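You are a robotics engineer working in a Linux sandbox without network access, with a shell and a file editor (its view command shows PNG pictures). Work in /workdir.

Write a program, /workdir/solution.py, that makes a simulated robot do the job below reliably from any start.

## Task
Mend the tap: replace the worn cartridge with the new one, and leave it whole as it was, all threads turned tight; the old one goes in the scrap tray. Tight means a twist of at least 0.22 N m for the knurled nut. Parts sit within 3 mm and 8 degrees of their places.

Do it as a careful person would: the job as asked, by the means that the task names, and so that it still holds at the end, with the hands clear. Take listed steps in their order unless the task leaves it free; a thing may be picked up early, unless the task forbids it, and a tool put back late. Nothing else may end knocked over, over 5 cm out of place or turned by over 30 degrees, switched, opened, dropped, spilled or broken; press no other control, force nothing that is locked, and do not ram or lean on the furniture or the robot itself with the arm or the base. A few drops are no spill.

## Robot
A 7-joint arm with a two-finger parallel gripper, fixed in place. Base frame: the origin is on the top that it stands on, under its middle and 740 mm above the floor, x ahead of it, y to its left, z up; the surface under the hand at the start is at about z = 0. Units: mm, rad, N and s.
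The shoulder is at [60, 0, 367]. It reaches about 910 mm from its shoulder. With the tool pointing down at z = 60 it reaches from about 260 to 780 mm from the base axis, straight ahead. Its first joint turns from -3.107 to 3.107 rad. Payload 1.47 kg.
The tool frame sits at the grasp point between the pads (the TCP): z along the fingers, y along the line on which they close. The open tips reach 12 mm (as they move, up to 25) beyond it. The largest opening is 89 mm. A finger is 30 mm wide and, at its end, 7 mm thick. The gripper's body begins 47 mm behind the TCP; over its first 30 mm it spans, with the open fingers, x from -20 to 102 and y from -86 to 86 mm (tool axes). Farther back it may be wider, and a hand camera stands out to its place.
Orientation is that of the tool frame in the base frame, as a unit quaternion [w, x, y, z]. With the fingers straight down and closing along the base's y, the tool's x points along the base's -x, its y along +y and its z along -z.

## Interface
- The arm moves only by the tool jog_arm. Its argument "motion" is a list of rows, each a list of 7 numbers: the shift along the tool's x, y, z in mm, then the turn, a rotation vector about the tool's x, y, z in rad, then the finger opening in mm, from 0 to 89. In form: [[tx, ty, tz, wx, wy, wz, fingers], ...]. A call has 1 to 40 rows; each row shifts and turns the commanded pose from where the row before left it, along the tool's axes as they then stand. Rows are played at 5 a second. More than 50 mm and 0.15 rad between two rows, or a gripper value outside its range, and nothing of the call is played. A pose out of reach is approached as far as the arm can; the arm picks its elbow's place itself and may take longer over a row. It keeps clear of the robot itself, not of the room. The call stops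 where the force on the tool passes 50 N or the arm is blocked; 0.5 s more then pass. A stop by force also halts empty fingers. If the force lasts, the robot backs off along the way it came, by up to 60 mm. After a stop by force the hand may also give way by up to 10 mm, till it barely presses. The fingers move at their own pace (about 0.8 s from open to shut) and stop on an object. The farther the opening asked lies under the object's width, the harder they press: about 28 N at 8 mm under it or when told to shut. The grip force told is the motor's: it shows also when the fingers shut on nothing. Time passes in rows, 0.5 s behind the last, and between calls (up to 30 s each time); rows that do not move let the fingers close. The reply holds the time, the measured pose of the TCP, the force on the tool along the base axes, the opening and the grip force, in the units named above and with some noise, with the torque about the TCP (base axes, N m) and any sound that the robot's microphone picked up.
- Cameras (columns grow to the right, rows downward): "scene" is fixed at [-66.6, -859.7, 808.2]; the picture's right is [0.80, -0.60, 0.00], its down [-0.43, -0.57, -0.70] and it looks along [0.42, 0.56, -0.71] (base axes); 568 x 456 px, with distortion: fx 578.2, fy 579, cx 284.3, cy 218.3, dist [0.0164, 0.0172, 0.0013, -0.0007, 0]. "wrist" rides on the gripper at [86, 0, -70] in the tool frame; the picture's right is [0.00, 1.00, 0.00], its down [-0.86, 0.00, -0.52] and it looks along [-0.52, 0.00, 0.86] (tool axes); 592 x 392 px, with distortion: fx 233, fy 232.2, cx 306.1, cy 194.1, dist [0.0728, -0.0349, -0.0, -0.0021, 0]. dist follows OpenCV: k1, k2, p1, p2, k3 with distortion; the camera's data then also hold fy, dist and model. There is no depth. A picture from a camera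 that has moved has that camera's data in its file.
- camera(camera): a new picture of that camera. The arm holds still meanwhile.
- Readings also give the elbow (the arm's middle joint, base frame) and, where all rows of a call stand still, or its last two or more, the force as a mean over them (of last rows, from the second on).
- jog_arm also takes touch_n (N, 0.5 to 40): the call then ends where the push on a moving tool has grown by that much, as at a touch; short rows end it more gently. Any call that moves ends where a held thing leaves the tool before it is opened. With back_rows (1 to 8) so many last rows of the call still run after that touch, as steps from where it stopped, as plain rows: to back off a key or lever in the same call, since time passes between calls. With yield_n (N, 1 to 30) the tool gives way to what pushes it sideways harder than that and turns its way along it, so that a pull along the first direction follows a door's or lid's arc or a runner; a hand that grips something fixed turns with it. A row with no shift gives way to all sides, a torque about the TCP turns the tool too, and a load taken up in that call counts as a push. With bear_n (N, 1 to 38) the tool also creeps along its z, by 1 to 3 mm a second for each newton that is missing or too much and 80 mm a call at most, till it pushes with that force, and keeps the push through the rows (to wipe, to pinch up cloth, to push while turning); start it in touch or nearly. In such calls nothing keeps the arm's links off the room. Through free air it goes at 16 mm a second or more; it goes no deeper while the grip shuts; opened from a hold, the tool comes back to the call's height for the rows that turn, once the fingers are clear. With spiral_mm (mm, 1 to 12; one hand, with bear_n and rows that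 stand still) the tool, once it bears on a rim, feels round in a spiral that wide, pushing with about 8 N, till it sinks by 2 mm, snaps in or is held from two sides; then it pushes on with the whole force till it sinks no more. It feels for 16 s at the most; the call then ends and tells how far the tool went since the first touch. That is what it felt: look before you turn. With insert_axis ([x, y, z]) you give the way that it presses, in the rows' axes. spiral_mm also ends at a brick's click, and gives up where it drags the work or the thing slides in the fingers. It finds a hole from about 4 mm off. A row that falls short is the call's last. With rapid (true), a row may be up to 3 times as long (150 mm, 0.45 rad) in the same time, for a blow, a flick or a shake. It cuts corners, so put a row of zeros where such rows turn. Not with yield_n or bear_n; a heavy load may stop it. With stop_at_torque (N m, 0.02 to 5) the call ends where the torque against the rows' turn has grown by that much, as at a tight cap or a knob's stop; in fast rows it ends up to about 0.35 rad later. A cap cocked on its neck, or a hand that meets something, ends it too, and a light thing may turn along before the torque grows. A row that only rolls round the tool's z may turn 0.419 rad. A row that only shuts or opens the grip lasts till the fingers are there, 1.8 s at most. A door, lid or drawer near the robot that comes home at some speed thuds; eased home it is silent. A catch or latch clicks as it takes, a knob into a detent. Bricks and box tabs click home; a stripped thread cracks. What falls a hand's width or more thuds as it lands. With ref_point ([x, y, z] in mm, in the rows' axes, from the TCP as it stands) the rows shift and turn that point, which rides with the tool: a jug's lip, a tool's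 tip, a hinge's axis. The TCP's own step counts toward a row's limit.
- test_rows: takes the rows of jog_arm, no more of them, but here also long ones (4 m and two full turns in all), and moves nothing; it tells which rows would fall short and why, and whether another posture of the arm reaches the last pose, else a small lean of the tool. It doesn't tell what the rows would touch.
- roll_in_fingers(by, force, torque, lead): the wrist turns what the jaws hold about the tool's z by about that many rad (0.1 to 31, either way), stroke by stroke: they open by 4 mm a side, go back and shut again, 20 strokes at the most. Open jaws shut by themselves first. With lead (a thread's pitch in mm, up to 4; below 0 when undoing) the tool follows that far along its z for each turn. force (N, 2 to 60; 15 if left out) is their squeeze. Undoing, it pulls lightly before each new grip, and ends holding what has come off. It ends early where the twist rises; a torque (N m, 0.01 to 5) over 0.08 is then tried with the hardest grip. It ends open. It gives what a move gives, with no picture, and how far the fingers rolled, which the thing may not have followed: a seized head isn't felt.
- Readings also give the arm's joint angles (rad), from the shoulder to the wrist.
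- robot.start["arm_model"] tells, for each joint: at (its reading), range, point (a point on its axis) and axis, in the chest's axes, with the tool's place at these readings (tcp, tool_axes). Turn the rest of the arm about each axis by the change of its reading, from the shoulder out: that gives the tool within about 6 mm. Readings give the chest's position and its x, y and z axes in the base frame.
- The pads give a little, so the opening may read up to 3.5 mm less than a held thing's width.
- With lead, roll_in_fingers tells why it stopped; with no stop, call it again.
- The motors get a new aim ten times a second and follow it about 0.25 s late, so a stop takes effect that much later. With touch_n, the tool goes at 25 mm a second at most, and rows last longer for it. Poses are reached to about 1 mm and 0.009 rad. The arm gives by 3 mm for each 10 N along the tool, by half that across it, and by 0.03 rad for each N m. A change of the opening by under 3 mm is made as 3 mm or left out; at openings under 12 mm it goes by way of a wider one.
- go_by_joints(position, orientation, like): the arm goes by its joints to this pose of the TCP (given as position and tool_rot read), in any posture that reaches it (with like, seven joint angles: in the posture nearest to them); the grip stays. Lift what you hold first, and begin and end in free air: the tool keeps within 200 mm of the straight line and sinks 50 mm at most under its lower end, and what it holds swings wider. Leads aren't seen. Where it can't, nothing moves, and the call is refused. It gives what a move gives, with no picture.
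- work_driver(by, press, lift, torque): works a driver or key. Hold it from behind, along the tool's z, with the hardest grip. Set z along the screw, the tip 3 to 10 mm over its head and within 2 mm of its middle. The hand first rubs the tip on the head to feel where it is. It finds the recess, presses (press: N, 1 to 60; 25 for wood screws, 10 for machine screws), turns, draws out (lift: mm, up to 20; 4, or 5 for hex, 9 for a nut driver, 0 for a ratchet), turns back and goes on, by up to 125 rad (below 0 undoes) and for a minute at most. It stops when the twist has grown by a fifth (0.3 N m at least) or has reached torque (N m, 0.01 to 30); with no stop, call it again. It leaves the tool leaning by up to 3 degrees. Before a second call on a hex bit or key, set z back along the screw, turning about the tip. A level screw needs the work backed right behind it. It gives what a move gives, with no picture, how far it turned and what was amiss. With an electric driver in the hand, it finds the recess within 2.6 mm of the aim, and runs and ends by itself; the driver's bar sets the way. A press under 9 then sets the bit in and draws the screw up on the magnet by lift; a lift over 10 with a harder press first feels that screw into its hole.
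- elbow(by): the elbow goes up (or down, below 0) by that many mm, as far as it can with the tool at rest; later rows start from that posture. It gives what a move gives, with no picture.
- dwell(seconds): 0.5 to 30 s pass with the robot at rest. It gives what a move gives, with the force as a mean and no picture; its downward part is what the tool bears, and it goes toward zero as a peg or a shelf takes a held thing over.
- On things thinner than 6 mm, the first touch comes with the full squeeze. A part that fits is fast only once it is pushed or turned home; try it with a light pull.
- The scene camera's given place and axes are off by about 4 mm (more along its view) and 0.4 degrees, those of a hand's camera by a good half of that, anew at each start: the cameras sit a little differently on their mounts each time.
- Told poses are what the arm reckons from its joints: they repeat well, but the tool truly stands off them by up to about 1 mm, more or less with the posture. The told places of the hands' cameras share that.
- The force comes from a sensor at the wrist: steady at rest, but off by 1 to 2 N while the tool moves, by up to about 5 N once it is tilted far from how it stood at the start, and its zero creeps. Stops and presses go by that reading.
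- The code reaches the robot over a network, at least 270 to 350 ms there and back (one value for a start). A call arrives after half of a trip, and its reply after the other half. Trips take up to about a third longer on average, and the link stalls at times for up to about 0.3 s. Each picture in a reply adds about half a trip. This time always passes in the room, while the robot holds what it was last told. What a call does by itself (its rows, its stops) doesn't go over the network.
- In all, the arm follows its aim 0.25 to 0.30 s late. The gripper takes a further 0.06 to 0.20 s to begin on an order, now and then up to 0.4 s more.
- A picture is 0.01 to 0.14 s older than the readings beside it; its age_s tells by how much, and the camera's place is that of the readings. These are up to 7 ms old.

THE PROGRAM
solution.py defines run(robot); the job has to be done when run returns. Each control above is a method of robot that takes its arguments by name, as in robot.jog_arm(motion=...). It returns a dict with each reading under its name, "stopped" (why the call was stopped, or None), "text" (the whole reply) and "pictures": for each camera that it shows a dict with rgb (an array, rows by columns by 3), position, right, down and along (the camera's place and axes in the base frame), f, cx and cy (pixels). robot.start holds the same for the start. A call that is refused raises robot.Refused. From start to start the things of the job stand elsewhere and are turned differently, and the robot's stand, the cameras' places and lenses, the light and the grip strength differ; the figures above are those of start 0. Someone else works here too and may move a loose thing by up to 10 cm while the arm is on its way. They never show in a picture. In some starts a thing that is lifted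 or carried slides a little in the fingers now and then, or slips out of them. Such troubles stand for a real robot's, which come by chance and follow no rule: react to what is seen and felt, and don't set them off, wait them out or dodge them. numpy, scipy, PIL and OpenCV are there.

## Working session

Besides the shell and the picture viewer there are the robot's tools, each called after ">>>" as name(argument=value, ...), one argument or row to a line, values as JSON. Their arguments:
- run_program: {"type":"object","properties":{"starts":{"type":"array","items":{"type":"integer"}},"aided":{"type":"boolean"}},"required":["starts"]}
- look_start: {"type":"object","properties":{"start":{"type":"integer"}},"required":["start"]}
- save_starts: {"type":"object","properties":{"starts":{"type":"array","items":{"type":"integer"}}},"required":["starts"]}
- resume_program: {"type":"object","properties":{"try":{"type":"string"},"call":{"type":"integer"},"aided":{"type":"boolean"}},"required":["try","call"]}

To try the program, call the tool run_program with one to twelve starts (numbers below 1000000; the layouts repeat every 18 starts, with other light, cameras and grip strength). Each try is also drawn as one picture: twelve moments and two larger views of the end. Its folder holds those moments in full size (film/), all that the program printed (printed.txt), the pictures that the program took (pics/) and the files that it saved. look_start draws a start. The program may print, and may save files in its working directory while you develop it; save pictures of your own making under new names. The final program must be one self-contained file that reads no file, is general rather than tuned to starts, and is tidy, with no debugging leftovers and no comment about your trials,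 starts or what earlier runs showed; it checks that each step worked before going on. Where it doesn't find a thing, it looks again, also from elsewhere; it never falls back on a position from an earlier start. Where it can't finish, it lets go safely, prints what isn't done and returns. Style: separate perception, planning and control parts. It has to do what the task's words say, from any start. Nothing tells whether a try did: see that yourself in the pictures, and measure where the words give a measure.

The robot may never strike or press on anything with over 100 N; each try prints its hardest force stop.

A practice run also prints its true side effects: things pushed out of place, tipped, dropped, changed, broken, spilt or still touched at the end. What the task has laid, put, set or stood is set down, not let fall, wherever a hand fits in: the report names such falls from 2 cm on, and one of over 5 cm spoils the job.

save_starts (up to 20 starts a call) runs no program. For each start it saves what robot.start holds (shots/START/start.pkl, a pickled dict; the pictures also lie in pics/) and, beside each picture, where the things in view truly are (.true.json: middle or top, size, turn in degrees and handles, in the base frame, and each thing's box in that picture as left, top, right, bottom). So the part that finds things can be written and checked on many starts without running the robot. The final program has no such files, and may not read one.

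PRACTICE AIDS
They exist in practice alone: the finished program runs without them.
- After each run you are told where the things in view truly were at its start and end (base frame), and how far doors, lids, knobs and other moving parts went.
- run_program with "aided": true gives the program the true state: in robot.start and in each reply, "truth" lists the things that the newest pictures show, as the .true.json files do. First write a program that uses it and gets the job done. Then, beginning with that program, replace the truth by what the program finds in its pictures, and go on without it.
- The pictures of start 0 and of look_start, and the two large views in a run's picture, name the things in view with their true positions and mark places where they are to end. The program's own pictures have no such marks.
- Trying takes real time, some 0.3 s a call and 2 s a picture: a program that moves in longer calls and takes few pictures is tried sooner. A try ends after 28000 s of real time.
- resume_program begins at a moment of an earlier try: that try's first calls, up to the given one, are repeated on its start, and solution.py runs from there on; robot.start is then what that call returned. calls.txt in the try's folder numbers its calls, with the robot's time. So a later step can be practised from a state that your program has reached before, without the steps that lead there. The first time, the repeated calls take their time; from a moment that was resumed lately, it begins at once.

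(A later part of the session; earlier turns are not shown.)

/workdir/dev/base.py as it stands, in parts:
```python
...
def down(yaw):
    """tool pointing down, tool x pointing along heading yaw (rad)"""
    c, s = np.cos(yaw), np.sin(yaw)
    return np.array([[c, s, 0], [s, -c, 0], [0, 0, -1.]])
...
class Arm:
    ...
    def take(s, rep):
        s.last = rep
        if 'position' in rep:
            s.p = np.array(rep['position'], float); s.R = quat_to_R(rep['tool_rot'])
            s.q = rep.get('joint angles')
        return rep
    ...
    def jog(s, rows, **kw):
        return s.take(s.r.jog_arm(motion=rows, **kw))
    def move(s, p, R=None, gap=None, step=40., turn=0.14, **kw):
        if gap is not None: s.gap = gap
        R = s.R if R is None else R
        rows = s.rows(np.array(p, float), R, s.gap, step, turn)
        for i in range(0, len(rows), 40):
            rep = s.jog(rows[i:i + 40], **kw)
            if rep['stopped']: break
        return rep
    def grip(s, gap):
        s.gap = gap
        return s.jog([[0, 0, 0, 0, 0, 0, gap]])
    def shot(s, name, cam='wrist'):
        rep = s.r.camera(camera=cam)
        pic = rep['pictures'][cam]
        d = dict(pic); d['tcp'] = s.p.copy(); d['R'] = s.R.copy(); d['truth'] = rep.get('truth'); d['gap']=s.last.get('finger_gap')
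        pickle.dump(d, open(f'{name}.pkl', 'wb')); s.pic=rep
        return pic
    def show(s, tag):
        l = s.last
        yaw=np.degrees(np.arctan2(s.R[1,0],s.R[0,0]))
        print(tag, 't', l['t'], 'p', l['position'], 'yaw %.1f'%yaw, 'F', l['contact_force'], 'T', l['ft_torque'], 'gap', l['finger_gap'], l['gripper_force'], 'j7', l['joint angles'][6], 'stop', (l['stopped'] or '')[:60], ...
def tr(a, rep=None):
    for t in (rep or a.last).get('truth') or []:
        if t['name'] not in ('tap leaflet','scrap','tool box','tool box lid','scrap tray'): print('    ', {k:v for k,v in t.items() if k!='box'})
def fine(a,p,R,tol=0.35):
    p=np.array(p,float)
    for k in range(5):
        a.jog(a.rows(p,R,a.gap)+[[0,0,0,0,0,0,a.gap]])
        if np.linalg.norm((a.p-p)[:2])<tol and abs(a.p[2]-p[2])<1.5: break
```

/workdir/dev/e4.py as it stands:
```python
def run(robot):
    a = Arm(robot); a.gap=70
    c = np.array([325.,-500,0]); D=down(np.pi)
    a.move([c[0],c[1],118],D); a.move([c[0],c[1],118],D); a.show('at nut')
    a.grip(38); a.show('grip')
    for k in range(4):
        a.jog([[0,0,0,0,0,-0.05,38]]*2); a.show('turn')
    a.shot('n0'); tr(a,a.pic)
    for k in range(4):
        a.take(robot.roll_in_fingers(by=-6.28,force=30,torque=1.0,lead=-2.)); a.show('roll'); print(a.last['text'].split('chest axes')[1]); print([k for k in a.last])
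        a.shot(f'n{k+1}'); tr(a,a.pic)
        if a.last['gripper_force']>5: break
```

```bash
cd /workdir && R=runs/008_start0; grep -v -e "new cartridge" -e "dome cover" -e "tap handle" -e "knurled" $R/printed.txt | cut -c1-170; cat $R/calls.txt | tail -1
```

```text
grip t 362.8 p [282.5, -183.7, 66.0] yaw 179.7 F [-0.1, -0.2, -0.2] T [0.02, -0.02, 0.0] gap 23.9 22.8 j7 2.023 stop  
     {'name': 'worn cartridge', 'centre': [324.0, -501.0, 170.0], 'size': [33.0, 36.0, 66.0], 'yaw': -89.0, 'tilt': 0, 'foot_top_z': [137.0, 204.0]}
ins 0 0 0 from [ 325.5 -500.3] t 380.6 p [325.1, -500.7, 134.3] yaw 179.7 F [0.2, 0.3, 0.0] T [0.05, 0.0, 0.0] gap 23.9 23.0 j7 1.686 stop stopped in row 26: the force on
ins 1 0 0 from [ 326.7 -501. ] t 391.0 p [326.1, -500.9, 163.3] yaw -179.9 F [-0.4, 0.3, -0.1] T [0.09, 0.01, 0.01] gap 23.9 22.7 j7 1.703 stop stopped in row 6: the forc
ins 2 0 0 from [ 327. -500.] t 401.5 p [326.2, -500.4, 162.9] yaw 179.7 F [-0.8, 0.5, -0.6] T [0.04, 0.02, 0.0] gap 23.9 23.3 j7 1.707 stop stopped in row 6: the force on
ins 3 0 0 from [ 328.6 -500.6] t 408.1 p [329.2, -501.4, 164.4] yaw 179.7 F [-0.2, -0.1, 0.0] T [0.03, -0.04, 0.01] gap 23.9 23.1 j7 1.717 stop stopped in row 6: the forc
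ins -1 0 0 from [ 324.2 -500.5] t 419.8 p [324.9, -500.3, 134.3] yaw 179.7 F [-0.1, 0.0, 0.0] T [0.08, -0.01, 0.0] gap 23.9 23.1 j7 1.679 stop stopped in row 26: the forc
ins -2 0 0 from [ 323.4 -500.2] t 434.1 p [325.0, -500.2, 134.2] yaw 179.8 F [1.6, 1.5, 0.8] T [0.14, -0.11, 0.0] gap 23.9 23.5 j7 1.689 stop stopped in row 26: the force
ins 0 1 0 from [ 325.7 -499.4] t 448.5 p [325.9, -499.7, 134.4] yaw 179.7 F [-0.5, -0.6, 0.2] T [-0.02, 0.0, 0.01] gap 23.9 22.9 j7 1.688 stop stopped in row 26: the forc
ins 0 2 0 from [ 325.6 -498.4] t 461.8 p [325.5, -499.4, 134.2] yaw -179.9 F [-0.4, -1.3, 0.4] T [-0.01, -0.01, 0.01] gap 23.9 23.7 j7 1.679 stop stopped in row 27: the f
ins 0 -1 0 from [ 325.4 -501.7] t 467.0 p [325.5, -501.6, 163.5] yaw -179.9 F [-0.6, 0.2, -0.2] T [0.12, -0.05, -0.01] gap 23.9 22.9 j7 1.707 stop stopped in row 7: the f
ins 0 -2 0 from [ 325.3 -503.2] t 477.4 p [325.1, -503.2, 164.4] yaw 180.0 F [-0.3, 0.0, 0.1] T [0.04, -0.04, 0.0] gap 23.9 23.2 j7 1.703 stop stopped in row 6: the force
ins 0 0 3 from [ 325.6 -500.9] t 488.1 p [325.6, -500.4, 162.2] yaw -177.0 F [-0.3, 0.0, -1.0] T [0.07, -0.05, 0.0] gap 23.9 22.8 j7 1.662 stop stopped in row 7: the forc
ins 0 0 6 from [ 325.1 -500.2] t 501.7 p [325.5, -500.4, 140.6] yaw -174.0 F [0.2, 0.0, 0.0] T [0.07, 0.03, 0.01] gap 23.9 23.2 j7 1.593 stop stopped in row 22: the force
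ins 0 0 -3 from [ 325.5 -501.3] t 512.5 p [325.9, -500.9, 162.0] yaw 177.0 F [-0.2, 0.1, -0.8] T [0.02, -0.02, 0.01] gap 23.9 23.1 j7 1.754 stop stopped in row 7: the for
ins 0 0 -6 from [ 325.3 -499.7] t 526.3 p [326.5, -500.4, 139.8] yaw 174.0 F [0.7, -0.5, -0.4] T [0.07, -0.06, 0.01] gap 23.9 22.8 j7 1.784 stop stopped in row 23: the fo
ins 0 0 10 from [ 325.5 -499.4] t 540.1 p [326.4, -499.4, 139.7] yaw -170.0 F [1.2, -0.4, -0.4] T [0.05, -0.07, 0.01] gap 23.9 23.3 j7 1.531 stop stopped in row 22: the f
     {'name': 'worn cartridge', 'centre': [323.0, -500.0, 139.0], 'size': [33.0, 36.0, 66.0], 'yaw': -80.0, 'tilt': 1, 'foot_top_z': [106.0, 172.0]}
ins t 552.6 p [325.8, -500.6, 134.4] yaw 179.5 F [0.7, 0.3, -0.1] T [0.01, -0.06, 0.01] gap 23.9 23.5 j7 1.695 stop stopped in row 26: the force on the tool changed by as
     {'name': 'worn cartridge', 'centre': [323.0, -500.0, 105.0], 'size': [33.0, 36.0, 66.0], 'yaw': -90.0, 'tilt': 0, 'foot_top_z': [72.0, 138.0]}
284 555.8 s camera
```

```bash
cd /workdir && cat > dev/e8.py <<'EOF'
def tail(a): print('      >',a.last['text'].split('chest axes')[1].split('\n',1)[-1][:300].replace('\n',' | ') if '\n' in a.last['text'].split('chest axes')[1] else '')
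def run(robot):
    a = Arm(robot); a.gap=50
    c = np.array([324.8,-499.9,0]); D=down(np.pi)
    fine(a,[c[0],c[1],134.3],D); a.grip(14); a.show('grip')
    a.move([c[0],c[1],170],D)
    for mode in ('yield','spiral'):
      for dx,dy in [(1.5,0),(0,-1.5),(2.5,0),(-2,2)]:
        fine(a,[c[0]+dx,c[1]+dy,167],D); p=a.p.copy(); t=a.last['t']
        if mode=='yield':
            a.jog([[0,0,1.,0,0,0,14]]*20,touch_n=12,yield_n=1.5)
        else:
            a.jog([[0,0,0,0,0,0,14]]*5,bear_n=10,spiral_mm=4)
        a.show('%s %s %s from %s dt %.1f'%(mode,dx,dy,p[:2],a.last['t']-t)); tail(a)
        a.jog([[0,0,-(168-a.p[2])/4,0,0,0,14]]*4)
        a.shot(f'{mode}{dx}{dy}'); tr(a,a.pic)
    fine(a,[c[0],c[1],167],D)
    a.jog([[0,0,0,0,0,0,14]]*5,bear_n=10,spiral_mm=4); a.show('ins'); tail(a); a.grip(60); a.move([c[0],c[1],200],D); a.shot('in'); tr(a,a.pic)
    a.move([199.6,-400.3,200],D); fine(a,[199.6,-400.3,27],D); a.grip(38); a.show('nut')
    a.move([199.6,-400.3,190],D); a.move([c[0],c[1],190],D); a.shot('nut'); tr(a,a.pic)
    for dx,dy in [(0,0),(1,0),(2,0),(-1,0),(-2,0),(0,1),(0,2),(0,-1),(0,-2),(0,0)]:
        fine(a,[c[0]+dx,c[1]+dy,150],D); p=a.p.copy()
        a.jog([[0,0,1.5,0,0,0,38]]*28,touch_n=5); a.show('nut %s %s from %s'%(dx,dy,p[:2]))
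        a.jog([[0,0,-(150-a.p[2])/4,0,0,0,38]]*4)
    a.shot('nut2'); tr(a,a.pic)
EOF
cat dev/base.py dev/e8.py > solution.py
```

```text
(no output)
```

>>> resume_program(
  try="008_start0",
  call=284,
  aided=true,
)

```text
start 0: the program ran to its end; ended at 817 s after 119 calls; force stops 0; side effects: fx nut is still touched; picture: runs/009_start0/film.png
truly, at the start (base frame, mm): new cartridge middle [476.0, -621.0, 33.0], turned 119.0 degrees; dome cover middle [325.0, -500.0, 104.0], turned -90.0 degrees; tap handle middle [298.0, -500.0, 138.0], turned -90.0 degrees; scrap top [282.0, -183.0, 4.0], turned -122.0 degrees; scrap tray middle [282.0, -183.0, 13.0], turned -122.0 degrees; tap leaflet middle [532.0, -188.0, 133.0], turned -88.0 degrees
truly, at the end (base frame, mm): new cartridge middle [476.0, -621.0, 33.0], turned 119.0 degrees; knurled nut middle [325.0, -500.0, 129.0], turned 90.0 degrees; dome cover middle [200.0, -482.0, 14.0], turned -90.0 degrees; tap handle middle [173.0, -580.0, 16.0], turned -90.0 degrees; worn cartridge middle [323.0, -500.0, 105.0], turned -89.0 degrees; scrap top [282.0, -183.0, 4.0], turned -122.0 degrees; scrap tray middle [282.0, -183.0, 13.0], turned -122.0 degrees; tap leaflet middle [532.0, -188.0, 133.0], turned -88.0 degrees
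yaw -180.0 F [-0.2, 0.3, -0.4] T [0.0, -0.02, 0.01] gap 46.0 27.8 j7 1.665 stop stopped in row 20: the force on the tool changed by as much  
nut 2 0 from [ 326.9 -499.8] t 740.3 p [326.5, -500.1, 127.6] yaw 180.0 F [-1.8, 0.8, -0.1] T [0.09, 0.09, -0.01] gap 46.0 28.2 j7 1.667 stop stopped in row 18: the force on the tool changed by as much  
nut -1 0 from [ 324.5 -500.1] t 753.6 p [325.4, -500.0, 124.0] yaw -179.9 F [2.0, -1.7, -1.0] T [-0.01, -0.02, 0.02] gap 46.0 28.0 j7 1.665 stop stopped in row 20: the force on the tool changed by as much  
nut -2 0 from [ 322.7 -500.2] t 761.2 p [324.1, -499.9, 127.5] yaw -179.8 F [2.1, -0.6, -1.9] T [-0.02, -0.09, -0.01] gap 46.0 28.0 j7 1.651 stop stopped in row 18: the force on the tool changed by as much  
nut 0 1 from [ 325. -499.] t 768.9 p [325.5, -500.0, 124.6] yaw 179.8 F [-0.1, -0.5, -0.2] T [0.0, -0.03, 0.02] gap 46.0 28.1 j7 1.669 stop stopped in row 19: the force on the tool changed by as much  
nut 0 2 from [ 324.6 -498. ] t 780.4 p [325.1, -499.0, 127.9] yaw -179.7 F [0.0, -1.2, -1.8] T [-0.3, 0.01, -0.02] gap 46.0 27.5 j7 1.656 stop stopped in row 18: the force on the tool changed by as much  
nut 0 -1 from [ 325.  -501.5] t 793.1 p [324.9, -500.9, 128.9] yaw -179.7 F [-0.4, 0.9, -0.4] T [0.01, 0.01, 0.01] gap 46.0 27.6 j7 1.653 stop stopped in row 17: the force on the tool changed by as much  
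nut 0 -2 from [ 324.7 -500.7] t 806.0 p [325.3, -500.0, 124.9] yaw 179.9 F [0.2, 2.1, 0.4] T [0.09, -0.08, 0.02] gap 46.0 27.8 j7 1.665 stop stopped in row 19: the force on the tool changed by as much  
nut 0 0 from [ 324.7 -500. ] t 814.8 p [324.7, -500.0, 125.2] yaw -179.7 F [-0.2, 0.3, -0.6] T [-0.01, -0.04, 0.0] gap 46.0 28.0 j7 1.655 stop stopped in row 18: the force on the tool changed by as much  
     {'name': 'new cartridge', 'centre': [476.0, -621.0, 33.0], 'size': [33.0, 36.0, 66.0], 'yaw': 119.0, 'tilt': 0, 'foot_top_z': [0.0, 66.0]}
     {'name': 'knurled nut', 'centre': [326.0, -500.0, 129.0], 'size': [46.0, 46.0, 16.0], 'yaw': 90.0, 'tilt': 0, 'foot_top_z': [121.0, 137.0]}
     {'name': 'dome cover', 'centre': [200.0, -482.0, 14.0], 'size': [53.0, 53.0, 28.0], 'yaw': -90.0, 'tilt': 0, 'foot_top_z': [0.0, 28.0]}
     {'name': 'tap handle', 'centre': [173.0, -580.0, 16.0], 'size': [40.0, 95.0, 32.0], 'yaw': -90.0, 'tilt': 0, 'foot_top_z': [0.0, 32.0]}
     {'name': 'worn cartridge', 'centre': [323.0, -500.0, 105.0], 'size': [33.0, 36.0, 66.0], 'yaw': -89.0, 'tilt': 0, 'foot_top_z': [72.0, 138.0]}
```

```bash
cd /workdir && R=runs/009_start0; grep -v -e "new cartridge" -e "dome cover" -e "tap handle" -e "knurled.*199" $R/printed.txt | sed 's/stop stopped in row/ROW/; s/: the force on the tool.*//; s/.size.: [^]]*],//' | cut -c1-330; cat $R/calls.txt | tail -1
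```

```text
grip t 559.0 p [325.1, -499.9, 134.4] yaw -179.9 F [0.1, -0.4, -0.2] T [0.07, 0.02, 0.01] gap 23.9 24.8 j7 1.681 stop  
yield 1.5 0 from [ 326.8 -499.9] dt 4.9 t 571.6 p [324.9, -499.5, 146.5] yaw -179.9 F [-0.2, -0.9, -1.0] T [0.05, -0.04, 0.0] gap 23.9 25.8 j7 1.691 stop  
      > 
     {'name': 'worn cartridge', 'centre': [323.0, -499.0, 139.0],  'yaw': -90.0, 'tilt': 0, 'foot_top_z': [106.0, 173.0]}
yield 0 -1.5 from [ 324.6 -501.4] dt 4.9 t 580.1 p [324.8, -499.8, 146.4] yaw -179.9 F [-0.1, -0.7, -0.8] T [0.01, -0.08, 0.02] gap 23.9 25.1 j7 1.691 stop  
      > 
     {'name': 'worn cartridge', 'centre': [323.0, -500.0, 139.0],  'yaw': -90.0, 'tilt': 0, 'foot_top_z': [106.0, 172.0]}
yield 2.5 0 from [ 327.1 -499.9] dt 5.0 t 591.4 p [325.4, -499.5, 147.1] yaw -179.9 F [-0.4, -1.3, -0.9] T [0.03, -0.08, 0.02] gap 23.9 25.0 j7 1.698 stop  
      > 
     {'name': 'worn cartridge', 'centre': [323.0, -500.0, 139.0],  'yaw': -90.0, 'tilt': 0, 'foot_top_z': [105.0, 172.0]}
yield -2 2 from [ 322.8 -497.8] dt 3.5 t 602.4 p [325.4, -499.5, 163.2] yaw -179.9 F [-0.1, 0.4, 0.1] T [0.04, -0.01, 0.0] gap 23.9 25.4 j7 1.709 ROW 14
      > stopped in row 14
     {'name': 'worn cartridge', 'centre': [323.0, -499.0, 139.0],  'yaw': -91.0, 'tilt': 4, 'foot_top_z': [104.0, 173.0]}
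spiral 1.5 0 from [ 326.5 -499.8] dt 5.0 t 613.7 p [325.6, -500.1, 134.2] yaw 179.7 F [-0.5, -0.3, 0.9] T [0.03, -0.08, 0.02] gap 23.9 24.6 j7 1.679 ROW 5: it sank and bears again, or is held from t 
      > stopped in row 5: it sank and bears again, or is held from two sides; the commanded pose is now the measured one
     {'name': 'worn cartridge', 'centre': [324.0, -500.0, 139.0],  'yaw': -91.0, 'tilt': 2, 'foot_top_z': [106.0, 173.0]}
spiral 0 -1.5 from [ 324.8 -500.9] dt 11.4 t 634.2 p [325.9, -500.4, 133.9] yaw 179.7 F [-0.6, 1.1, 0.5] T [0.06, -0.08, 0.02] gap 23.9 25.0 j7 1.691 ROW 5: it sank and bears again, or is held from t 
      > stopped in row 5: it sank and bears again, or is held from two sides; the commanded pose is now the measured one
     {'name': 'worn cartridge', 'centre': [324.0, -500.0, 139.0],  'yaw': -91.0, 'tilt': 1, 'foot_top_z': [106.0, 172.0]}
spiral 2.5 0 from [ 327.2 -499.9] dt 19.7 t 662.7 p [325.8, -500.8, 133.8] yaw -176.8 F [-1.9, 9.4, 10.6] T [0.19, 0.02, -0.11] gap 23.9 25.3 j7 1.635 stop  
      > 
     {'name': 'worn cartridge', 'centre': [323.0, -501.0, 133.0],  'yaw': -88.0, 'tilt': 1, 'foot_top_z': [100.0, 167.0]}
spiral -2 2 from [ 322.9 -497.4] dt 5.4 t 676.9 p [324.8, -500.2, 133.8] yaw 179.9 F [-0.4, -0.2, 0.1] T [0.08, -0.01, 0.01] gap 23.9 24.6 j7 1.662 ROW 5: it sank and bears again, or is held from t 
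      > stopped in row 5: it sank and bears again, or is held from two sides; the commanded pose is now the measured one
     {'name': 'worn cartridge', 'centre': [323.0, -500.0, 139.0],  'yaw': -91.0, 'tilt': 0, 'foot_top_z': [105.0, 172.0]}
ins t 700.2 p [324.3, -499.0, 133.7] yaw -177.2 F [7.5, -11.1, 1.9] T [-0.33, -0.26, 0.08] gap 23.9 25.3 j7 1.627 stop  
      > 
     {'name': 'worn cartridge', 'centre': [323.0, -500.0, 105.0],  'yaw': -89.0, 'tilt': 0, 'foot_top_z': [72.0, 138.0]}
nut t 713.3 p [199.6, -400.3, 27.6] yaw 179.9 F [-0.2, 0.3, -0.5] T [-0.02, -0.02, 0.01] gap 46.0 27.5 j7 1.262 stop  
     {'name': 'knurled nut', 'centre': [324.0, -500.0, 171.0],  'yaw': 90.0, 'tilt': 0, 'foot_top_z': [163.0, 179.0]}
     {'name': 'worn cartridge', 'centre': [323.0, -500.0, 105.0],  'yaw': -89.0, 'tilt': 0, 'foot_top_z': [72.0, 138.0]}
nut 0 0 from [ 325.  -499.8] t 723.8 p [325.5, -500.0, 123.4] yaw 180.0 F [0.2, 0.0, -0.6] T [0.0, -0.01, 0.02] gap 46.0 27.5 j7 1.662 ROW 20
nut 1 0 from [ 326.1 -500. ] t 731.6 p [325.7, -500.1, 123.7] yaw -180.0 F [-0.2, 0.3, -0.4] T [0.0, -0.02, 0.01] gap 46.0 27.8 j7 1.665 ROW 20
nut 2 0 from [ 326.9 -499.8] t 740.3 p [326.5, -500.1, 127.6] yaw 180.0 F [-1.8, 0.8, -0.1] T [0.09, 0.09, -0.01] gap 46.0 28.2 j7 1.667 ROW 18
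nut -1 0 from [ 324.5 -500.1] t 753.6 p [325.4, -500.0, 124.0] yaw -179.9 F [2.0, -1.7, -1.0] T [-0.01, -0.02, 0.02] gap 46.0 28.0 j7 1.665 ROW 20
nut -2 0 from [ 322.7 -500.2] t 761.2 p [324.1, -499.9, 127.5] yaw -179.8 F [2.1, -0.6, -1.9] T [-0.02, -0.09, -0.01] gap 46.0 28.0 j7 1.651 ROW 18
nut 0 1 from [ 325. -499.] t 768.9 p [325.5, -500.0, 124.6] yaw 179.8 F [-0.1, -0.5, -0.2] T [0.0, -0.03, 0.02] gap 46.0 28.1 j7 1.669 ROW 19
nut 0 2 from [ 324.6 -498. ] t 780.4 p [325.1, -499.0, 127.9] yaw -179.7 F [0.0, -1.2, -1.8] T [-0.3, 0.01, -0.02] gap 46.0 27.5 j7 1.656 ROW 18
nut 0 -1 from [ 325.  -501.5] t 793.1 p [324.9, -500.9, 128.9] yaw -179.7 F [-0.4, 0.9, -0.4] T [0.01, 0.01, 0.01] gap 46.0 27.6 j7 1.653 ROW 17
nut 0 -2 from [ 324.7 -500.7] t 806.0 p [325.3, -500.0, 124.9] yaw 179.9 F [0.2, 2.1, 0.4] T [0.09, -0.08, 0.02] gap 46.0 27.8 j7 1.665 ROW 19
nut 0 0 from [ 324.7 -500. ] t 814.8 p [324.7, -500.0, 125.2] yaw -179.7 F [-0.2, 0.3, -0.6] T [-0.01, -0.04, 0.0] gap 46.0 28.0 j7 1.655 ROW 18
     {'name': 'knurled nut', 'centre': [326.0, -500.0, 129.0],  'yaw': 90.0, 'tilt': 0, 'foot_top_z': [121.0, 137.0]}
     {'name': 'worn cartridge', 'centre': [323.0, -500.0, 105.0],  'yaw': -89.0, 'tilt': 0, 'foot_top_z': [72.0, 138.0]}
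403 816.9 s camera
```

```bash
cd /workdir && cat >> dev/base.py <<'EOF'
def tail(a):
    t=a.last['text'].split('chest axes')[1].split('\n',1)
    if len(t)>1: print('      >',t[1][:300].replace('\n',' | '))
EOF
cat > dev/e9.py <<'EOF'
def run(robot):
    a = Arm(robot); a.gap=38
    c = np.array([325.2,-500.0,0]); D=down(np.pi)
    fine(a,[c[0]+1.5,c[1],145],D)
    a.jog([[0,0,1.,0,0,0,38]]*28,touch_n=8,yield_n=1.5); a.show('on'); tail(a)
    for k in range(6):
        a.take(robot.roll_in_fingers(by=6.28,force=20,torque=0.35,lead=1.5)); a.show('roll'); tail(a)
        a.shot(f'n{k+1}'); tr(a,a.pic)
        if a.last['stopped']: break
    a.grip(38); a.show('grip')
    for k in range(8):
        a.jog([[0,0,0,0,0,0.01,38]]+[[0,0,0,0,0,0,38]]*2); a.show('twist'); tail(a)
        if abs(a.last['ft_torque'][2])>0.45: break
    a.shot('nt'); tr(a,a.pic)
    a.grip(70); a.move([c[0],c[1],200])
EOF
cat dev/base.py dev/e9.py > solution.py
```

```text
(no output)
```

>>> resume_program(
  try="009_start0",
  call=403,
  aided=true,
)

```text
start 0: the program ran to its end; ended at 877 s after 20 calls; force stops 0; side effects: none; picture: runs/010_start0/film.png
truly, at the start (base frame, mm): new cartridge middle [476.0, -621.0, 33.0], turned 119.0 degrees; dome cover middle [325.0, -500.0, 104.0], turned -90.0 degrees; tap handle middle [298.0, -500.0, 138.0], turned -90.0 degrees; scrap top [282.0, -183.0, 4.0], turned -122.0 degrees; scrap tray middle [282.0, -183.0, 13.0], turned -122.0 degrees; tap leaflet middle [532.0, -188.0, 133.0], turned -88.0 degrees
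truly, at the end (base frame, mm): new cartridge middle [476.0, -621.0, 33.0], turned 119.0 degrees; knurled nut middle [325.0, -500.0, 104.0], turned -159.0 degrees; dome cover middle [200.0, -482.0, 14.0], turned -90.0 degrees; tap handle middle [173.0, -580.0, 16.0], turned -90.0 degrees; worn cartridge middle [323.0, -500.0, 105.0], turned -92.0 degrees; scrap top [282.0, -183.0, 4.0], turned -122.0 degrees; scrap tray middle [282.0, -183.0, 13.0], turned -122.0 degrees; tap leaflet middle [532.0, -188.0, 133.0], turned -88.0 degrees
idge', 'centre': [476.0, -621.0, 33.0], 'size': [33.0, 36.0, 66.0], 'yaw': 119.0, 'tilt': 0, 'foot_top_z': [0.0, 66.0]}
     {'name': 'knurled nut', 'centre': [325.0, -500.0, 104.0], 'size': [46.0, 46.0, 16.0], 'yaw': -159.0, 'tilt': 0, 'foot_top_z': [96.0, 112.0]}
     {'name': 'dome cover', 'centre': [200.0, -482.0, 14.0], 'size': [53.0, 53.0, 28.0], 'yaw': -90.0, 'tilt': 0, 'foot_top_z': [0.0, 28.0]}
     {'name': 'tap handle', 'centre': [173.0, -580.0, 16.0], 'size': [40.0, 95.0, 32.0], 'yaw': -90.0, 'tilt': 0, 'foot_top_z': [0.0, 32.0]}
     {'name': 'worn cartridge', 'centre': [323.0, -500.0, 105.0], 'size': [33.0, 36.0, 66.0], 'yaw': -92.0, 'tilt': 1, 'foot_top_z': [72.0, 139.0]}
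grip t 861.7 p [325.9, -501.0, 137.4] yaw -69.4 F [-0.2, 0.3, -0.9] T [-0.03, -0.01, 0.0] gap 37.6 0.1 j7 -0.04 stop  
twist t 863.2 p [326.0, -501.1, 137.4] yaw -69.9 F [-0.2, 0.4, -1.0] T [-0.03, -0.03, 0.0] gap 37.6 0.0 j7 -0.033 stop  
twist t 864.7 p [326.0, -501.1, 137.4] yaw -70.6 F [-0.4, 0.3, -1.0] T [-0.02, -0.05, 0.01] gap 37.6 0.1 j7 -0.023 stop  
twist t 866.3 p [326.0, -501.1, 137.3] yaw -71.0 F [-0.4, 0.1, -1.0] T [0.01, -0.05, 0.01] gap 37.6 0.1 j7 -0.014 stop  
twist t 867.8 p [326.0, -501.1, 137.3] yaw -71.6 F [-0.3, 0.2, -1.0] T [-0.02, -0.04, 0.01] gap 37.6 0.1 j7 -0.007 stop  
twist t 869.3 p [326.1, -501.1, 137.3] yaw -72.3 F [-0.3, 0.0, -0.9] T [0.01, -0.02, 0.01] gap 37.6 0.1 j7 0.005 stop  
twist t 870.8 p [326.1, -501.1, 137.2] yaw -72.8 F [-0.3, -0.1, -1.2] T [0.03, -0.04, 0.0] gap 37.6 0.0 j7 0.012 stop  
twist t 872.3 p [326.1, -501.1, 137.2] yaw -73.3 F [-0.1, -0.1, -1.0] T [0.03, 0.01, 0.0] gap 37.6 0.1 j7 0.021 stop  
twist t 873.8 p [326.1, -501.1, 137.2] yaw -74.0 F [-0.2, 0.0, -1.2] T [0.01, -0.02, 0.01] gap 37.6 0.0 j7 0.031 stop  
     {'name': 'new cartridge', 'centre': [476.0, -621.0, 33.0], 'size': [33.0, 36.0, 66.0], 'yaw': 119.0, 'tilt': 0, 'foot_top_z': [0.0, 66.0]}
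     {'name': 'knurled nut', 'centre': [325.0, -500.0, 104.0], 'size': [46.0, 46.0, 16.0], 'yaw': -159.0, 'tilt': 0, 'foot_top_z': [96.0, 112.0]}
     {'name': 'dome cover', 'centre': [200.0, -482.0, 14.0], 'size': [53.0, 53.0, 28.0], 'yaw': -90.0, 'tilt': 0, 'foot_top_z': [0.0, 28.0]}
     {'name': 'tap handle', 'centre': [173.0, -580.0, 16.0], 'size': [40.0, 95.0, 32.0], 'yaw': -90.0, 'tilt': 0, 'foot_top_z': [0.0, 32.0]}
     {'name': 'worn cartridge', 'centre': [323.0, -500.0, 105.0], 'size': [33.0, 36.0, 66.0], 'yaw': -92.0, 'tilt': 0, 'foot_top_z': [72.0, 138.0]}
```

```bash
cd /workdir && R=runs/010_start0; grep -v -e "new cartridge" -e "dome cover" -e "tap handle" -e "worn" $R/printed.txt | sed 's/stop stopped in row/ROW/; s/: the force on the tool.*//; s/.size.: [^]]*],//' | cut -c1-330; cat $R/calls.txt | tail -1
```

```text
on t 827.9 p [326.3, -500.7, 132.9] yaw -179.7 F [-1.1, 1.0, -0.1] T [-0.02, -0.05, 0.0] gap 46.0 27.8 j7 1.669 ROW 17
      > stopped in row 17
roll t 859.6 p [326.0, -501.0, 137.5] yaw -69.4 F [0.0, -0.5, -0.7] T [-0.05, -0.03, 0.02] gap 23.9 27.8 j7 -0.042 stop the grip shut on nothing 
      > fingers rolled: 4.363 | strokes: 2 | stopped: the grip shut on nothing
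     {'name': 'knurled nut', 'centre': [325.0, -500.0, 104.0],  'yaw': -159.0, 'tilt': 0, 'foot_top_z': [96.0, 112.0]}
grip t 861.7 p [325.9, -501.0, 137.4] yaw -69.4 F [-0.2, 0.3, -0.9] T [-0.03, -0.01, 0.0] gap 37.6 0.1 j7 -0.04 stop  
twist t 863.2 p [326.0, -501.1, 137.4] yaw -69.9 F [-0.2, 0.4, -1.0] T [-0.03, -0.03, 0.0] gap 37.6 0.0 j7 -0.033 stop  
twist t 864.7 p [326.0, -501.1, 137.4] yaw -70.6 F [-0.4, 0.3, -1.0] T [-0.02, -0.05, 0.01] gap 37.6 0.1 j7 -0.023 stop  
twist t 866.3 p [326.0, -501.1, 137.3] yaw -71.0 F [-0.4, 0.1, -1.0] T [0.01, -0.05, 0.01] gap 37.6 0.1 j7 -0.014 stop  
twist t 867.8 p [326.0, -501.1, 137.3] yaw -71.6 F [-0.3, 0.2, -1.0] T [-0.02, -0.04, 0.01] gap 37.6 0.1 j7 -0.007 stop  
twist t 869.3 p [326.1, -501.1, 137.3] yaw -72.3 F [-0.3, 0.0, -0.9] T [0.01, -0.02, 0.01] gap 37.6 0.1 j7 0.005 stop  
twist t 870.8 p [326.1, -501.1, 137.2] yaw -72.8 F [-0.3, -0.1, -1.2] T [0.03, -0.04, 0.0] gap 37.6 0.0 j7 0.012 stop  
twist t 872.3 p [326.1, -501.1, 137.2] yaw -73.3 F [-0.1, -0.1, -1.0] T [0.03, 0.01, 0.0] gap 37.6 0.1 j7 0.021 stop  
twist t 873.8 p [326.1, -501.1, 137.2] yaw -74.0 F [-0.2, 0.0, -1.2] T [0.01, -0.02, 0.01] gap 37.6 0.0 j7 0.031 stop  
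     {'name': 'knurled nut', 'centre': [325.0, -500.0, 104.0],  'yaw': -159.0, 'tilt': 0, 'foot_top_z': [96.0, 112.0]}
423 877.2 s jog_arm
```

```bash
cd /workdir && cat > dev/e10.py <<'EOF'
def run(robot):
    a = Arm(robot); a.gap=70
    c = np.array([325.2,-500.0,0]); D=down(np.pi)
    a.move([c[0],c[1],200],D); fine(a,[c[0],c[1],122.5],D); a.grip(38); a.show('grip')
    for k in range(6):
        a.take(robot.roll_in_fingers(by=6.28,force=20,torque=0.35,lead=1.5)); a.show('roll'); tail(a)
        a.shot(f'n{k+1}'); tr(a,a.pic)
        if a.last['stopped']: break
    a.grip(38); a.show('grip')
    for k in range(14):
        a.jog([[0,0,0,0,0,0.01,38]]+[[0,0,0,0,0,0,38]]*2); a.show('twist'); tail(a)
        if abs(a.last['ft_torque'][2])>0.5: break
    a.shot('nt'); tr(a,a.pic)
    a.grip(70); a.move([c[0],c[1],200])
EOF
cat dev/base.py dev/e10.py > solution.py
```

```text
(no output)
```

>>> resume_program(
  try="010_start0",
  call=423,
  aided=true,
)

```text
start 0: the program ran to its end; ended at 1003 s after 31 calls; force stops 0; side effects: none; picture: runs/011_start0/film.png
truly, at the start (base frame, mm): new cartridge middle [476.0, -621.0, 33.0], turned 119.0 degrees; dome cover middle [325.0, -500.0, 104.0], turned -90.0 degrees; tap handle middle [298.0, -500.0, 138.0], turned -90.0 degrees; scrap top [282.0, -183.0, 4.0], turned -122.0 degrees; scrap tray middle [282.0, -183.0, 13.0], turned -122.0 degrees; tap leaflet middle [532.0, -188.0, 133.0], turned -88.0 degrees
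truly, at the end (base frame, mm): new cartridge middle [476.0, -621.0, 33.0], turned 119.0 degrees; knurled nut middle [325.0, -500.0, 100.0], turned 10.0 degrees; dome cover middle [200.0, -482.0, 14.0], turned -90.0 degrees; tap handle middle [173.0, -580.0, 16.0], turned -90.0 degrees; worn cartridge middle [323.0, -500.0, 105.0], turned -92.0 degrees; scrap top [282.0, -183.0, 4.0], turned -122.0 degrees; scrap tray middle [282.0, -183.0, 13.0], turned -122.0 degrees; tap leaflet middle [532.0, -188.0, 133.0], turned -88.0 degrees
aw -132.9 F [-0.1, 0.3, 0.2] T [0.14, 0.07, 0.08] gap 46.7 22.7 j7 0.93 stop  
twist t 977.8 p [324.5, -500.7, 119.6] yaw -133.1 F [0.0, -0.7, -0.9] T [0.0, -0.05, 0.31] gap 46.7 21.8 j7 0.932 stop  
twist t 979.3 p [324.6, -500.6, 119.6] yaw -133.7 F [-0.4, 0.2, -0.8] T [-0.19, -0.19, 0.28] gap 46.7 22.7 j7 0.942 stop  
twist t 980.8 p [324.6, -500.4, 119.5] yaw -134.1 F [-0.6, 2.1, 0.2] T [-0.03, -0.03, 0.06] gap 46.7 22.5 j7 0.948 stop  
twist t 982.3 p [324.7, -500.4, 119.5] yaw -134.7 F [-0.3, -0.2, -0.7] T [-0.07, -0.07, 0.31] gap 46.7 22.7 j7 0.956 stop  
twist t 983.8 p [324.7, -500.4, 119.4] yaw -135.2 F [-0.5, 0.6, -0.7] T [-0.17, -0.26, 0.16] gap 46.7 22.3 j7 0.965 stop  
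twist t 985.3 p [324.5, -500.6, 119.4] yaw -136.1 F [0.1, 3.9, 0.2] T [-0.07, -0.11, 0.08] gap 46.7 21.9 j7 0.977 stop  
twist t 986.9 p [324.4, -500.6, 119.3] yaw -136.5 F [-0.1, 0.4, -1.3] T [-0.19, -0.23, 0.1] gap 46.7 22.6 j7 0.983 stop  
twist t 988.4 p [324.5, -500.6, 119.3] yaw -137.3 F [-0.3, 1.4, 0.3] T [0.09, 0.1, 0.1] gap 46.7 22.3 j7 0.995 stop  
twist t 989.9 p [324.5, -500.6, 119.2] yaw -137.7 F [-0.7, 0.1, -1.0] T [-0.22, -0.19, 0.14] gap 46.7 22.0 j7 1.004 stop  
twist t 991.4 p [324.7, -500.5, 119.2] yaw -138.2 F [-0.2, 0.6, -0.5] T [0.1, 0.07, 0.18] gap 46.7 22.2 j7 1.012 stop  
twist t 993.7 p [324.8, -500.3, 119.3] yaw -139.3 F [0.7, 2.2, -0.9] T [-0.18, -0.18, 0.01] gap 46.7 22.1 j7 1.026 stop  
twist t 995.2 p [324.6, -500.5, 119.4] yaw -139.6 F [1.2, 2.1, -0.7] T [-0.14, -0.23, 0.1] gap 46.7 22.3 j7 1.031 stop  
twist t 996.7 p [324.5, -500.6, 119.5] yaw -140.0 F [1.9, 2.2, -1.1] T [0.06, -0.02, 0.17] gap 46.7 27.6 j7 1.035 stop  
twist t 998.2 p [324.4, -500.6, 119.6] yaw -140.6 F [1.8, 2.3, -0.9] T [-0.12, -0.14, 0.19] gap 46.7 27.3 j7 1.045 stop  
     {'name': 'new cartridge', 'centre': [476.0, -621.0, 33.0], 'size': [33.0, 36.0, 66.0], 'yaw': 119.0, 'tilt': 0, 'foot_top_z': [0.0, 66.0]}
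     {'name': 'knurled nut', 'centre': [325.0, -500.0, 100.0], 'size': [46.0, 46.0, 16.0], 'yaw': 10.0, 'tilt': 0, 'foot_top_z': [92.0, 108.0]}
     {'name': 'dome cover', 'centre': [200.0, -482.0, 14.0], 'size': [53.0, 53.0, 28.0], 'yaw': -90.0, 'tilt': 0, 'foot_top_z': [0.0, 28.0]}
     {'name': 'tap handle', 'centre': [173.0, -580.0, 16.0], 'size': [40.0, 95.0, 32.0], 'yaw': -90.0, 'tilt': 0, 'foot_top_z': [0.0, 32.0]}
     {'name': 'worn cartridge', 'centre': [323.0, -500.0, 105.0], 'size': [33.0, 36.0, 66.0], 'yaw': -92.0, 'tilt': 0, 'foot_top_z': [72.0, 138.0]}
```

```bash
cd /workdir && R=runs/011_start0; grep -v -e "new cartridge" -e "dome cover" -e "tap handle" -e "worn" $R/printed.txt | sed 's/stop stopped in row/ROW/; s/: the force on the tool.*//; s/.size.: [^]]*],//' | cut -c1-330; cat $R/calls.txt | tail -1
```

```text
grip t 889.3 p [324.3, -500.3, 123.1] yaw -180.0 F [-0.3, 0.4, -0.4] T [0.1, -0.02, -0.01] gap 46.0 22.3 j7 1.691 stop  
roll t 918.2 p [324.9, -500.2, 121.7] yaw -179.5 F [-0.3, 0.4, -0.6] T [-0.04, -0.04, 0.01] gap 69.5 0.1 j7 1.669 stop  
      > fingers rolled: 6.283 | strokes: 3
     {'name': 'knurled nut', 'centre': [325.0, -500.0, 102.0],  'yaw': -158.0, 'tilt': 0, 'foot_top_z': [94.0, 110.0]}
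roll t 947.6 p [325.2, -500.5, 120.5] yaw -179.7 F [-0.3, 0.5, -0.8] T [-0.06, -0.04, 0.0] gap 69.5 0.1 j7 1.667 stop  
      > fingers rolled: 6.283 | strokes: 3
     {'name': 'knurled nut', 'centre': [325.0, -500.0, 101.0],  'yaw': -157.0, 'tilt': 0, 'foot_top_z': [93.0, 109.0]}
roll t 974.0 p [324.4, -500.7, 119.7] yaw -133.0 F [-0.4, 0.2, -1.1] T [-0.01, -0.05, 0.01] gap 69.2 0.0 j7 0.932 stop the twist at the wrist rose to the torque asked for 
      > fingers rolled: 3.107 | strokes: 3 | stopped: the twist at the wrist rose to the torque asked for
     {'name': 'knurled nut', 'centre': [325.0, -500.0, 100.0],  'yaw': 10.0, 'tilt': 0, 'foot_top_z': [92.0, 108.0]}
grip t 976.2 p [324.4, -500.7, 119.7] yaw -132.9 F [-0.1, 0.3, 0.2] T [0.14, 0.07, 0.08] gap 46.7 22.7 j7 0.93 stop  
twist t 977.8 p [324.5, -500.7, 119.6] yaw -133.1 F [0.0, -0.7, -0.9] T [0.0, -0.05, 0.31] gap 46.7 21.8 j7 0.932 stop  
twist t 979.3 p [324.6, -500.6, 119.6] yaw -133.7 F [-0.4, 0.2, -0.8] T [-0.19, -0.19, 0.28] gap 46.7 22.7 j7 0.942 stop  
twist t 980.8 p [324.6, -500.4, 119.5] yaw -134.1 F [-0.6, 2.1, 0.2] T [-0.03, -0.03, 0.06] gap 46.7 22.5 j7 0.948 stop  
twist t 982.3 p [324.7, -500.4, 119.5] yaw -134.7 F [-0.3, -0.2, -0.7] T [-0.07, -0.07, 0.31] gap 46.7 22.7 j7 0.956 stop  
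twist t 983.8 p [324.7, -500.4, 119.4] yaw -135.2 F [-0.5, 0.6, -0.7] T [-0.17, -0.26, 0.16] gap 46.7 22.3 j7 0.965 stop  
twist t 985.3 p [324.5, -500.6, 119.4] yaw -136.1 F [0.1, 3.9, 0.2] T [-0.07, -0.11, 0.08] gap 46.7 21.9 j7 0.977 stop  
twist t 986.9 p [324.4, -500.6, 119.3] yaw -136.5 F [-0.1, 0.4, -1.3] T [-0.19, -0.23, 0.1] gap 46.7 22.6 j7 0.983 stop  
twist t 988.4 p [324.5, -500.6, 119.3] yaw -137.3 F [-0.3, 1.4, 0.3] T [0.09, 0.1, 0.1] gap 46.7 22.3 j7 0.995 stop  
twist t 989.9 p [324.5, -500.6, 119.2] yaw -137.7 F [-0.7, 0.1, -1.0] T [-0.22, -0.19, 0.14] gap 46.7 22.0 j7 1.004 stop  
twist t 991.4 p [324.7, -500.5, 119.2] yaw -138.2 F [-0.2, 0.6, -0.5] T [0.1, 0.07, 0.18] gap 46.7 22.2 j7 1.012 stop  
twist t 993.7 p [324.8, -500.3, 119.3] yaw -139.3 F [0.7, 2.2, -0.9] T [-0.18, -0.18, 0.01] gap 46.7 22.1 j7 1.026 stop  
twist t 995.2 p [324.6, -500.5, 119.4] yaw -139.6 F [1.2, 2.1, -0.7] T [-0.14, -0.23, 0.1] gap 46.7 22.3 j7 1.031 stop  
twist t 996.7 p [324.5, -500.6, 119.5] yaw -140.0 F [1.9, 2.2, -1.1] T [0.06, -0.02, 0.17] gap 46.7 27.6 j7 1.035 stop  
twist t 998.2 p [324.4, -500.6, 119.6] yaw -140.6 F [1.8, 2.3, -0.9] T [-0.12, -0.14, 0.19] gap 46.7 27.3 j7 1.045 stop  
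     {'name': 'knurled nut', 'centre': [325.0, -500.0, 100.0],  'yaw': 10.0, 'tilt': 0, 'foot_top_z': [92.0, 108.0]}
454 1003.2 s jog_arm
```

```bash
cd /workdir && cat > dev/e11.py <<'EOF'
def ny(a):
    rep=a.r.camera(camera='wrist')
    return [(t['yaw'],t['foot_top_z'][0]) for t in rep['truth'] if t['name']=='knurled nut']
def run(robot):
    a = Arm(robot); a.gap=70
    c = np.array([324.8,-500.3,0]); D=down(np.pi)
    a.move([c[0],c[1],200],D); fine(a,[c[0],c[1],118.],D); a.grip(0); a.show('grip')
    def step(w):
        a.jog([[0,0,0,0,0,w,0]]); T=[a.last['ft_torque'][2]]
        for i in range(2): T.append(a.take(robot.dwell(seconds=0.5))['ft_torque'][2])
        print('yaw %.1f'%np.degrees(np.arctan2(a.R[1,0],a.R[0,0])),T,a.last['ft_torque'][:2],a.last['contact_force'],a.last['finger_gap'],a.last['gripper_force'],ny(a))
    for k in range(12): step(-0.01 if k<6 else -0.04)
    print('tighten')
    for k in range(24): step(0.025)
    a.grip(70); a.move([c[0],c[1],200])
EOF
cat dev/base.py dev/e11.py > solution.py
```

```text
(no output)
```

>>> resume_program(
  try="011_start0",
  call=454,
  aided=true,
)

```text
start 0: the program ran to its end; ended at 1179 s after 153 calls; force stops 0; side effects: none; picture: runs/012_start0/film.png
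truly, at the start (base frame, mm): new cartridge middle [476.0, -621.0, 33.0], turned 119.0 degrees; dome cover middle [325.0, -500.0, 104.0], turned -90.0 degrees; tap handle middle [298.0, -500.0, 138.0], turned -90.0 degrees; scrap top [282.0, -183.0, 4.0], turned -122.0 degrees; scrap tray middle [282.0, -183.0, 13.0], turned -122.0 degrees; tap leaflet middle [532.0, -188.0, 133.0], turned -88.0 degrees
truly, at the end (base frame, mm): new cartridge middle [476.0, -621.0, 33.0], turned 119.0 degrees; knurled nut middle [325.0, -500.0, 100.0], turned 9.0 degrees; dome cover middle [200.0, -482.0, 14.0], turned -90.0 degrees; tap handle middle [173.0, -580.0, 16.0], turned -90.0 degrees; worn cartridge middle [323.0, -500.0, 105.0], turned -92.0 degrees; scrap top [282.0, -183.0, 4.0], turned -122.0 degrees; scrap tray middle [282.0, -183.0, 13.0], turned -122.0 degrees; tap leaflet middle [532.0, -188.0, 133.0], turned -88.0 degrees
0.08, 0.02, 0.22] [0.24, 0.02] [-0.9, 5.5, 0.4] 46.4 26.3 [(10.0, 92.0)]
yaw -169.7 [-0.45, -0.1, -0.13] [0.03, 0.08] [1.2, 6.6, 0.9] 46.0 26.0 [(10.0, 92.0)]
yaw -167.8 [-0.61, -0.24, -0.21] [0.29, 0.14] [1.7, 6.1, 1.3] 46.4 26.1 [(11.0, 92.0)]
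yaw -165.7 [-0.44, -0.2, -0.17] [0.29, 0.11] [-0.4, 4.2, 0.1] 46.4 26.7 [(11.0, 92.0)]
yaw -163.3 [-0.53, -0.26, -0.12] [-0.18, -0.12] [0.1, -0.8, -1.1] 46.7 26.9 [(12.0, 92.0)]
tighten
yaw -164.4 [-0.02, -0.19, -0.07] [-0.07, -0.1] [1.3, 2.0, -0.9] 46.4 26.3 [(12.0, 92.0)]
yaw -166.1 [0.1, -0.14, -0.21] [0.17, 0.08] [-1.2, 1.9, -1.3] 46.4 25.8 [(12.0, 92.0)]
yaw -167.1 [0.25, 0.1, -0.05] [-0.42, -0.18] [-3.3, 2.5, -1.2] 46.0 26.0 [(12.0, 92.0)]
yaw -168.5 [0.43, 0.07, 0.16] [0.11, -0.09] [0.5, -1.6, -1.0] 46.0 26.4 [(12.0, 92.0)]
yaw -169.8 [0.5, 0.34, 0.2] [0.03, -0.13] [0.9, 1.4, -1.1] 46.4 26.0 [(11.0, 92.0)]
yaw -171.1 [0.63, 0.27, 0.27] [-0.19, -0.09] [-2.9, 1.6, -0.8] 46.4 26.1 [(11.0, 92.0)]
yaw -172.5 [0.54, 0.39, 0.31] [0.22, 0.03] [-2.9, 5.1, -0.3] 46.4 26.7 [(11.0, 92.0)]
yaw -173.7 [0.51, 0.28, 0.28] [-0.02, -0.07] [0.0, -1.1, -1.0] 46.4 26.7 [(11.0, 92.0)]
yaw -175.5 [0.25, 0.3, 0.24] [0.29, 0.01] [0.9, 4.2, 2.2] 46.7 27.5 [(10.0, 92.0)]
yaw -176.9 [0.4, 0.27, 0.12] [-0.17, -0.05] [1.6, 2.2, -1.0] 46.7 27.2 [(10.0, 92.0)]
yaw -178.3 [0.39, 0.22, 0.21] [0.41, 0.0] [-0.7, 3.5, 0.0] 46.7 26.8 [(10.0, 92.0)]
yaw -179.8 [0.4, 0.23, 0.04] [-0.38, -0.01] [-1.5, 3.8, -0.9] 46.7 27.8 [(10.0, 92.0)]
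yaw 178.9 [0.27, 0.22, 0.11] [-0.06, -0.02] [-1.9, 1.4, -0.8] 46.7 27.8 [(10.0, 92.0)]
yaw 177.3 [0.33, 0.17, 0.13] [0.23, -0.04] [0.1, 1.7, -0.9] 46.7 28.0 [(10.0, 92.0)]
yaw 175.6 [0.31, 0.13, -0.04] [-0.16, 0.02] [0.0, 5.6, 0.0] 46.7 26.9 [(10.0, 92.0)]
yaw 174.3 [0.18, 0.15, -0.1] [-0.18, 0.01] [-1.6, 5.5, -0.3] 46.7 27.5 [(10.0, 92.0)]
yaw 172.8 [0.24, 0.13, -0.07] [-0.33, -0.05] [0.4, 3.6, -0.9] 46.7 26.9 [(10.0, 92.0)]
yaw 171.3 [0.12, -0.1, -0.11] [-0.13, -0.06] [-0.3, 5.0, -0.8] 46.4 27.1 [(10.0, 92.0)]
yaw 170.0 [0.14, -0.07, -0.02] [0.29, 0.04] [-0.8, 6.3, -0.1] 46.4 26.2 [(10.0, 92.0)]
yaw 168.8 [0.29, 0.18, -0.05] [-0.45, 0.01] [-1.4, 6.7, -0.7] 46.4 25.5 [(10.0, 92.0)]
yaw 167.3 [0.46, 0.3, 0.24] [0.54, -0.09] [-1.5, 5.7, 0.0] 46.0 25.9 [(10.0, 92.0)]
yaw 166.1 [0.42, 0.15, 0.03] [-0.28, 0.03] [-1.1, 4.2, -1.2] 46.4 26.0 [(10.0, 92.0)]
yaw 164.9 [0.63, 0.55, 0.38] [0.56, -0.18] [-2.1, 5.1, -1.1] 46.4 26.1 [(9.0, 92.0)]
yaw 163.3 [0.47, 0.41, 0.3] [-0.26, 0.17] [-1.1, 6.5, -1.2] 46.4 26.5 [(9.0, 92.0)]
```

```bash
cd /workdir && R=runs/012_start0; head -22 $R/printed.txt; cat $R/calls.txt | tail -1
```

```text
grip t 1014.5 p [324.6, -500.1, 117.7] yaw -179.9 F [-0.9, 3.4, -0.7] T [-0.26, -0.01, -0.01] gap 46.7 27.6 j7 1.672 stop  
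yaw -179.3 [-0.18, -0.12, -0.09] [-0.23, 0.02] [1.6, 4.4, -0.6] 46.7 27.1 [(10.0, 92.0)]
yaw -178.7 [-0.13, -0.07, 0.09] [0.39, -0.06] [1.5, 3.6, -0.2] 46.7 27.6 [(10.0, 92.0)]
yaw -178.2 [-0.24, -0.08, -0.01] [-0.17, -0.04] [-1.6, 2.3, -0.9] 46.7 27.2 [(10.0, 92.0)]
yaw -177.5 [-0.07, -0.08, 0.01] [-0.14, -0.02] [-2.2, 2.8, -0.9] 46.7 27.9 [(10.0, 92.0)]
yaw -177.3 [0.16, 0.03, 0.06] [0.09, -0.01] [-0.6, 5.4, -0.1] 46.7 27.7 [(10.0, 92.0)]
yaw -176.6 [-0.22, 0.01, 0.1] [0.25, -0.07] [0.9, 2.7, -1.0] 46.7 27.4 [(10.0, 92.0)]
yaw -174.3 [-0.17, 0.03, 0.2] [0.33, 0.0] [-0.4, 4.1, -0.9] 46.7 27.6 [(10.0, 92.0)]
yaw -172.0 [-0.08, 0.02, 0.22] [0.24, 0.02] [-0.9, 5.5, 0.4] 46.4 26.3 [(10.0, 92.0)]
yaw -169.7 [-0.45, -0.1, -0.13] [0.03, 0.08] [1.2, 6.6, 0.9] 46.0 26.0 [(10.0, 92.0)]
yaw -167.8 [-0.61, -0.24, -0.21] [0.29, 0.14] [1.7, 6.1, 1.3] 46.4 26.1 [(11.0, 92.0)]
yaw -165.7 [-0.44, -0.2, -0.17] [0.29, 0.11] [-0.4, 4.2, 0.1] 46.4 26.7 [(11.0, 92.0)]
yaw -163.3 [-0.53, -0.26, -0.12] [-0.18, -0.12] [0.1, -0.8, -1.1] 46.7 26.9 [(12.0, 92.0)]
tighten
yaw -164.4 [-0.02, -0.19, -0.07] [-0.07, -0.1] [1.3, 2.0, -0.9] 46.4 26.3 [(12.0, 92.0)]
yaw -166.1 [0.1, -0.14, -0.21] [0.17, 0.08] [-1.2, 1.9, -1.3] 46.4 25.8 [(12.0, 92.0)]
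yaw -167.1 [0.25, 0.1, -0.05] [-0.42, -0.18] [-3.3, 2.5, -1.2] 46.0 26.0 [(12.0, 92.0)]
yaw -168.5 [0.43, 0.07, 0.16] [0.11, -0.09] [0.5, -1.6, -1.0] 46.0 26.4 [(12.0, 92.0)]
yaw -169.8 [0.5, 0.34, 0.2] [0.03, -0.13] [0.9, 1.4, -1.1] 46.4 26.0 [(11.0, 92.0)]
yaw -171.1 [0.63, 0.27, 0.27] [-0.19, -0.09] [-2.9, 1.6, -0.8] 46.4 26.1 [(11.0, 92.0)]
yaw -172.5 [0.54, 0.39, 0.31] [0.22, 0.03] [-2.9, 5.1, -0.3] 46.4 26.7 [(11.0, 92.0)]
yaw -173.7 [0.51, 0.28, 0.28] [-0.02, -0.07] [0.0, -1.1, -1.0] 46.4 26.7 [(11.0, 92.0)]
607 1179.0 s jog_arm
```

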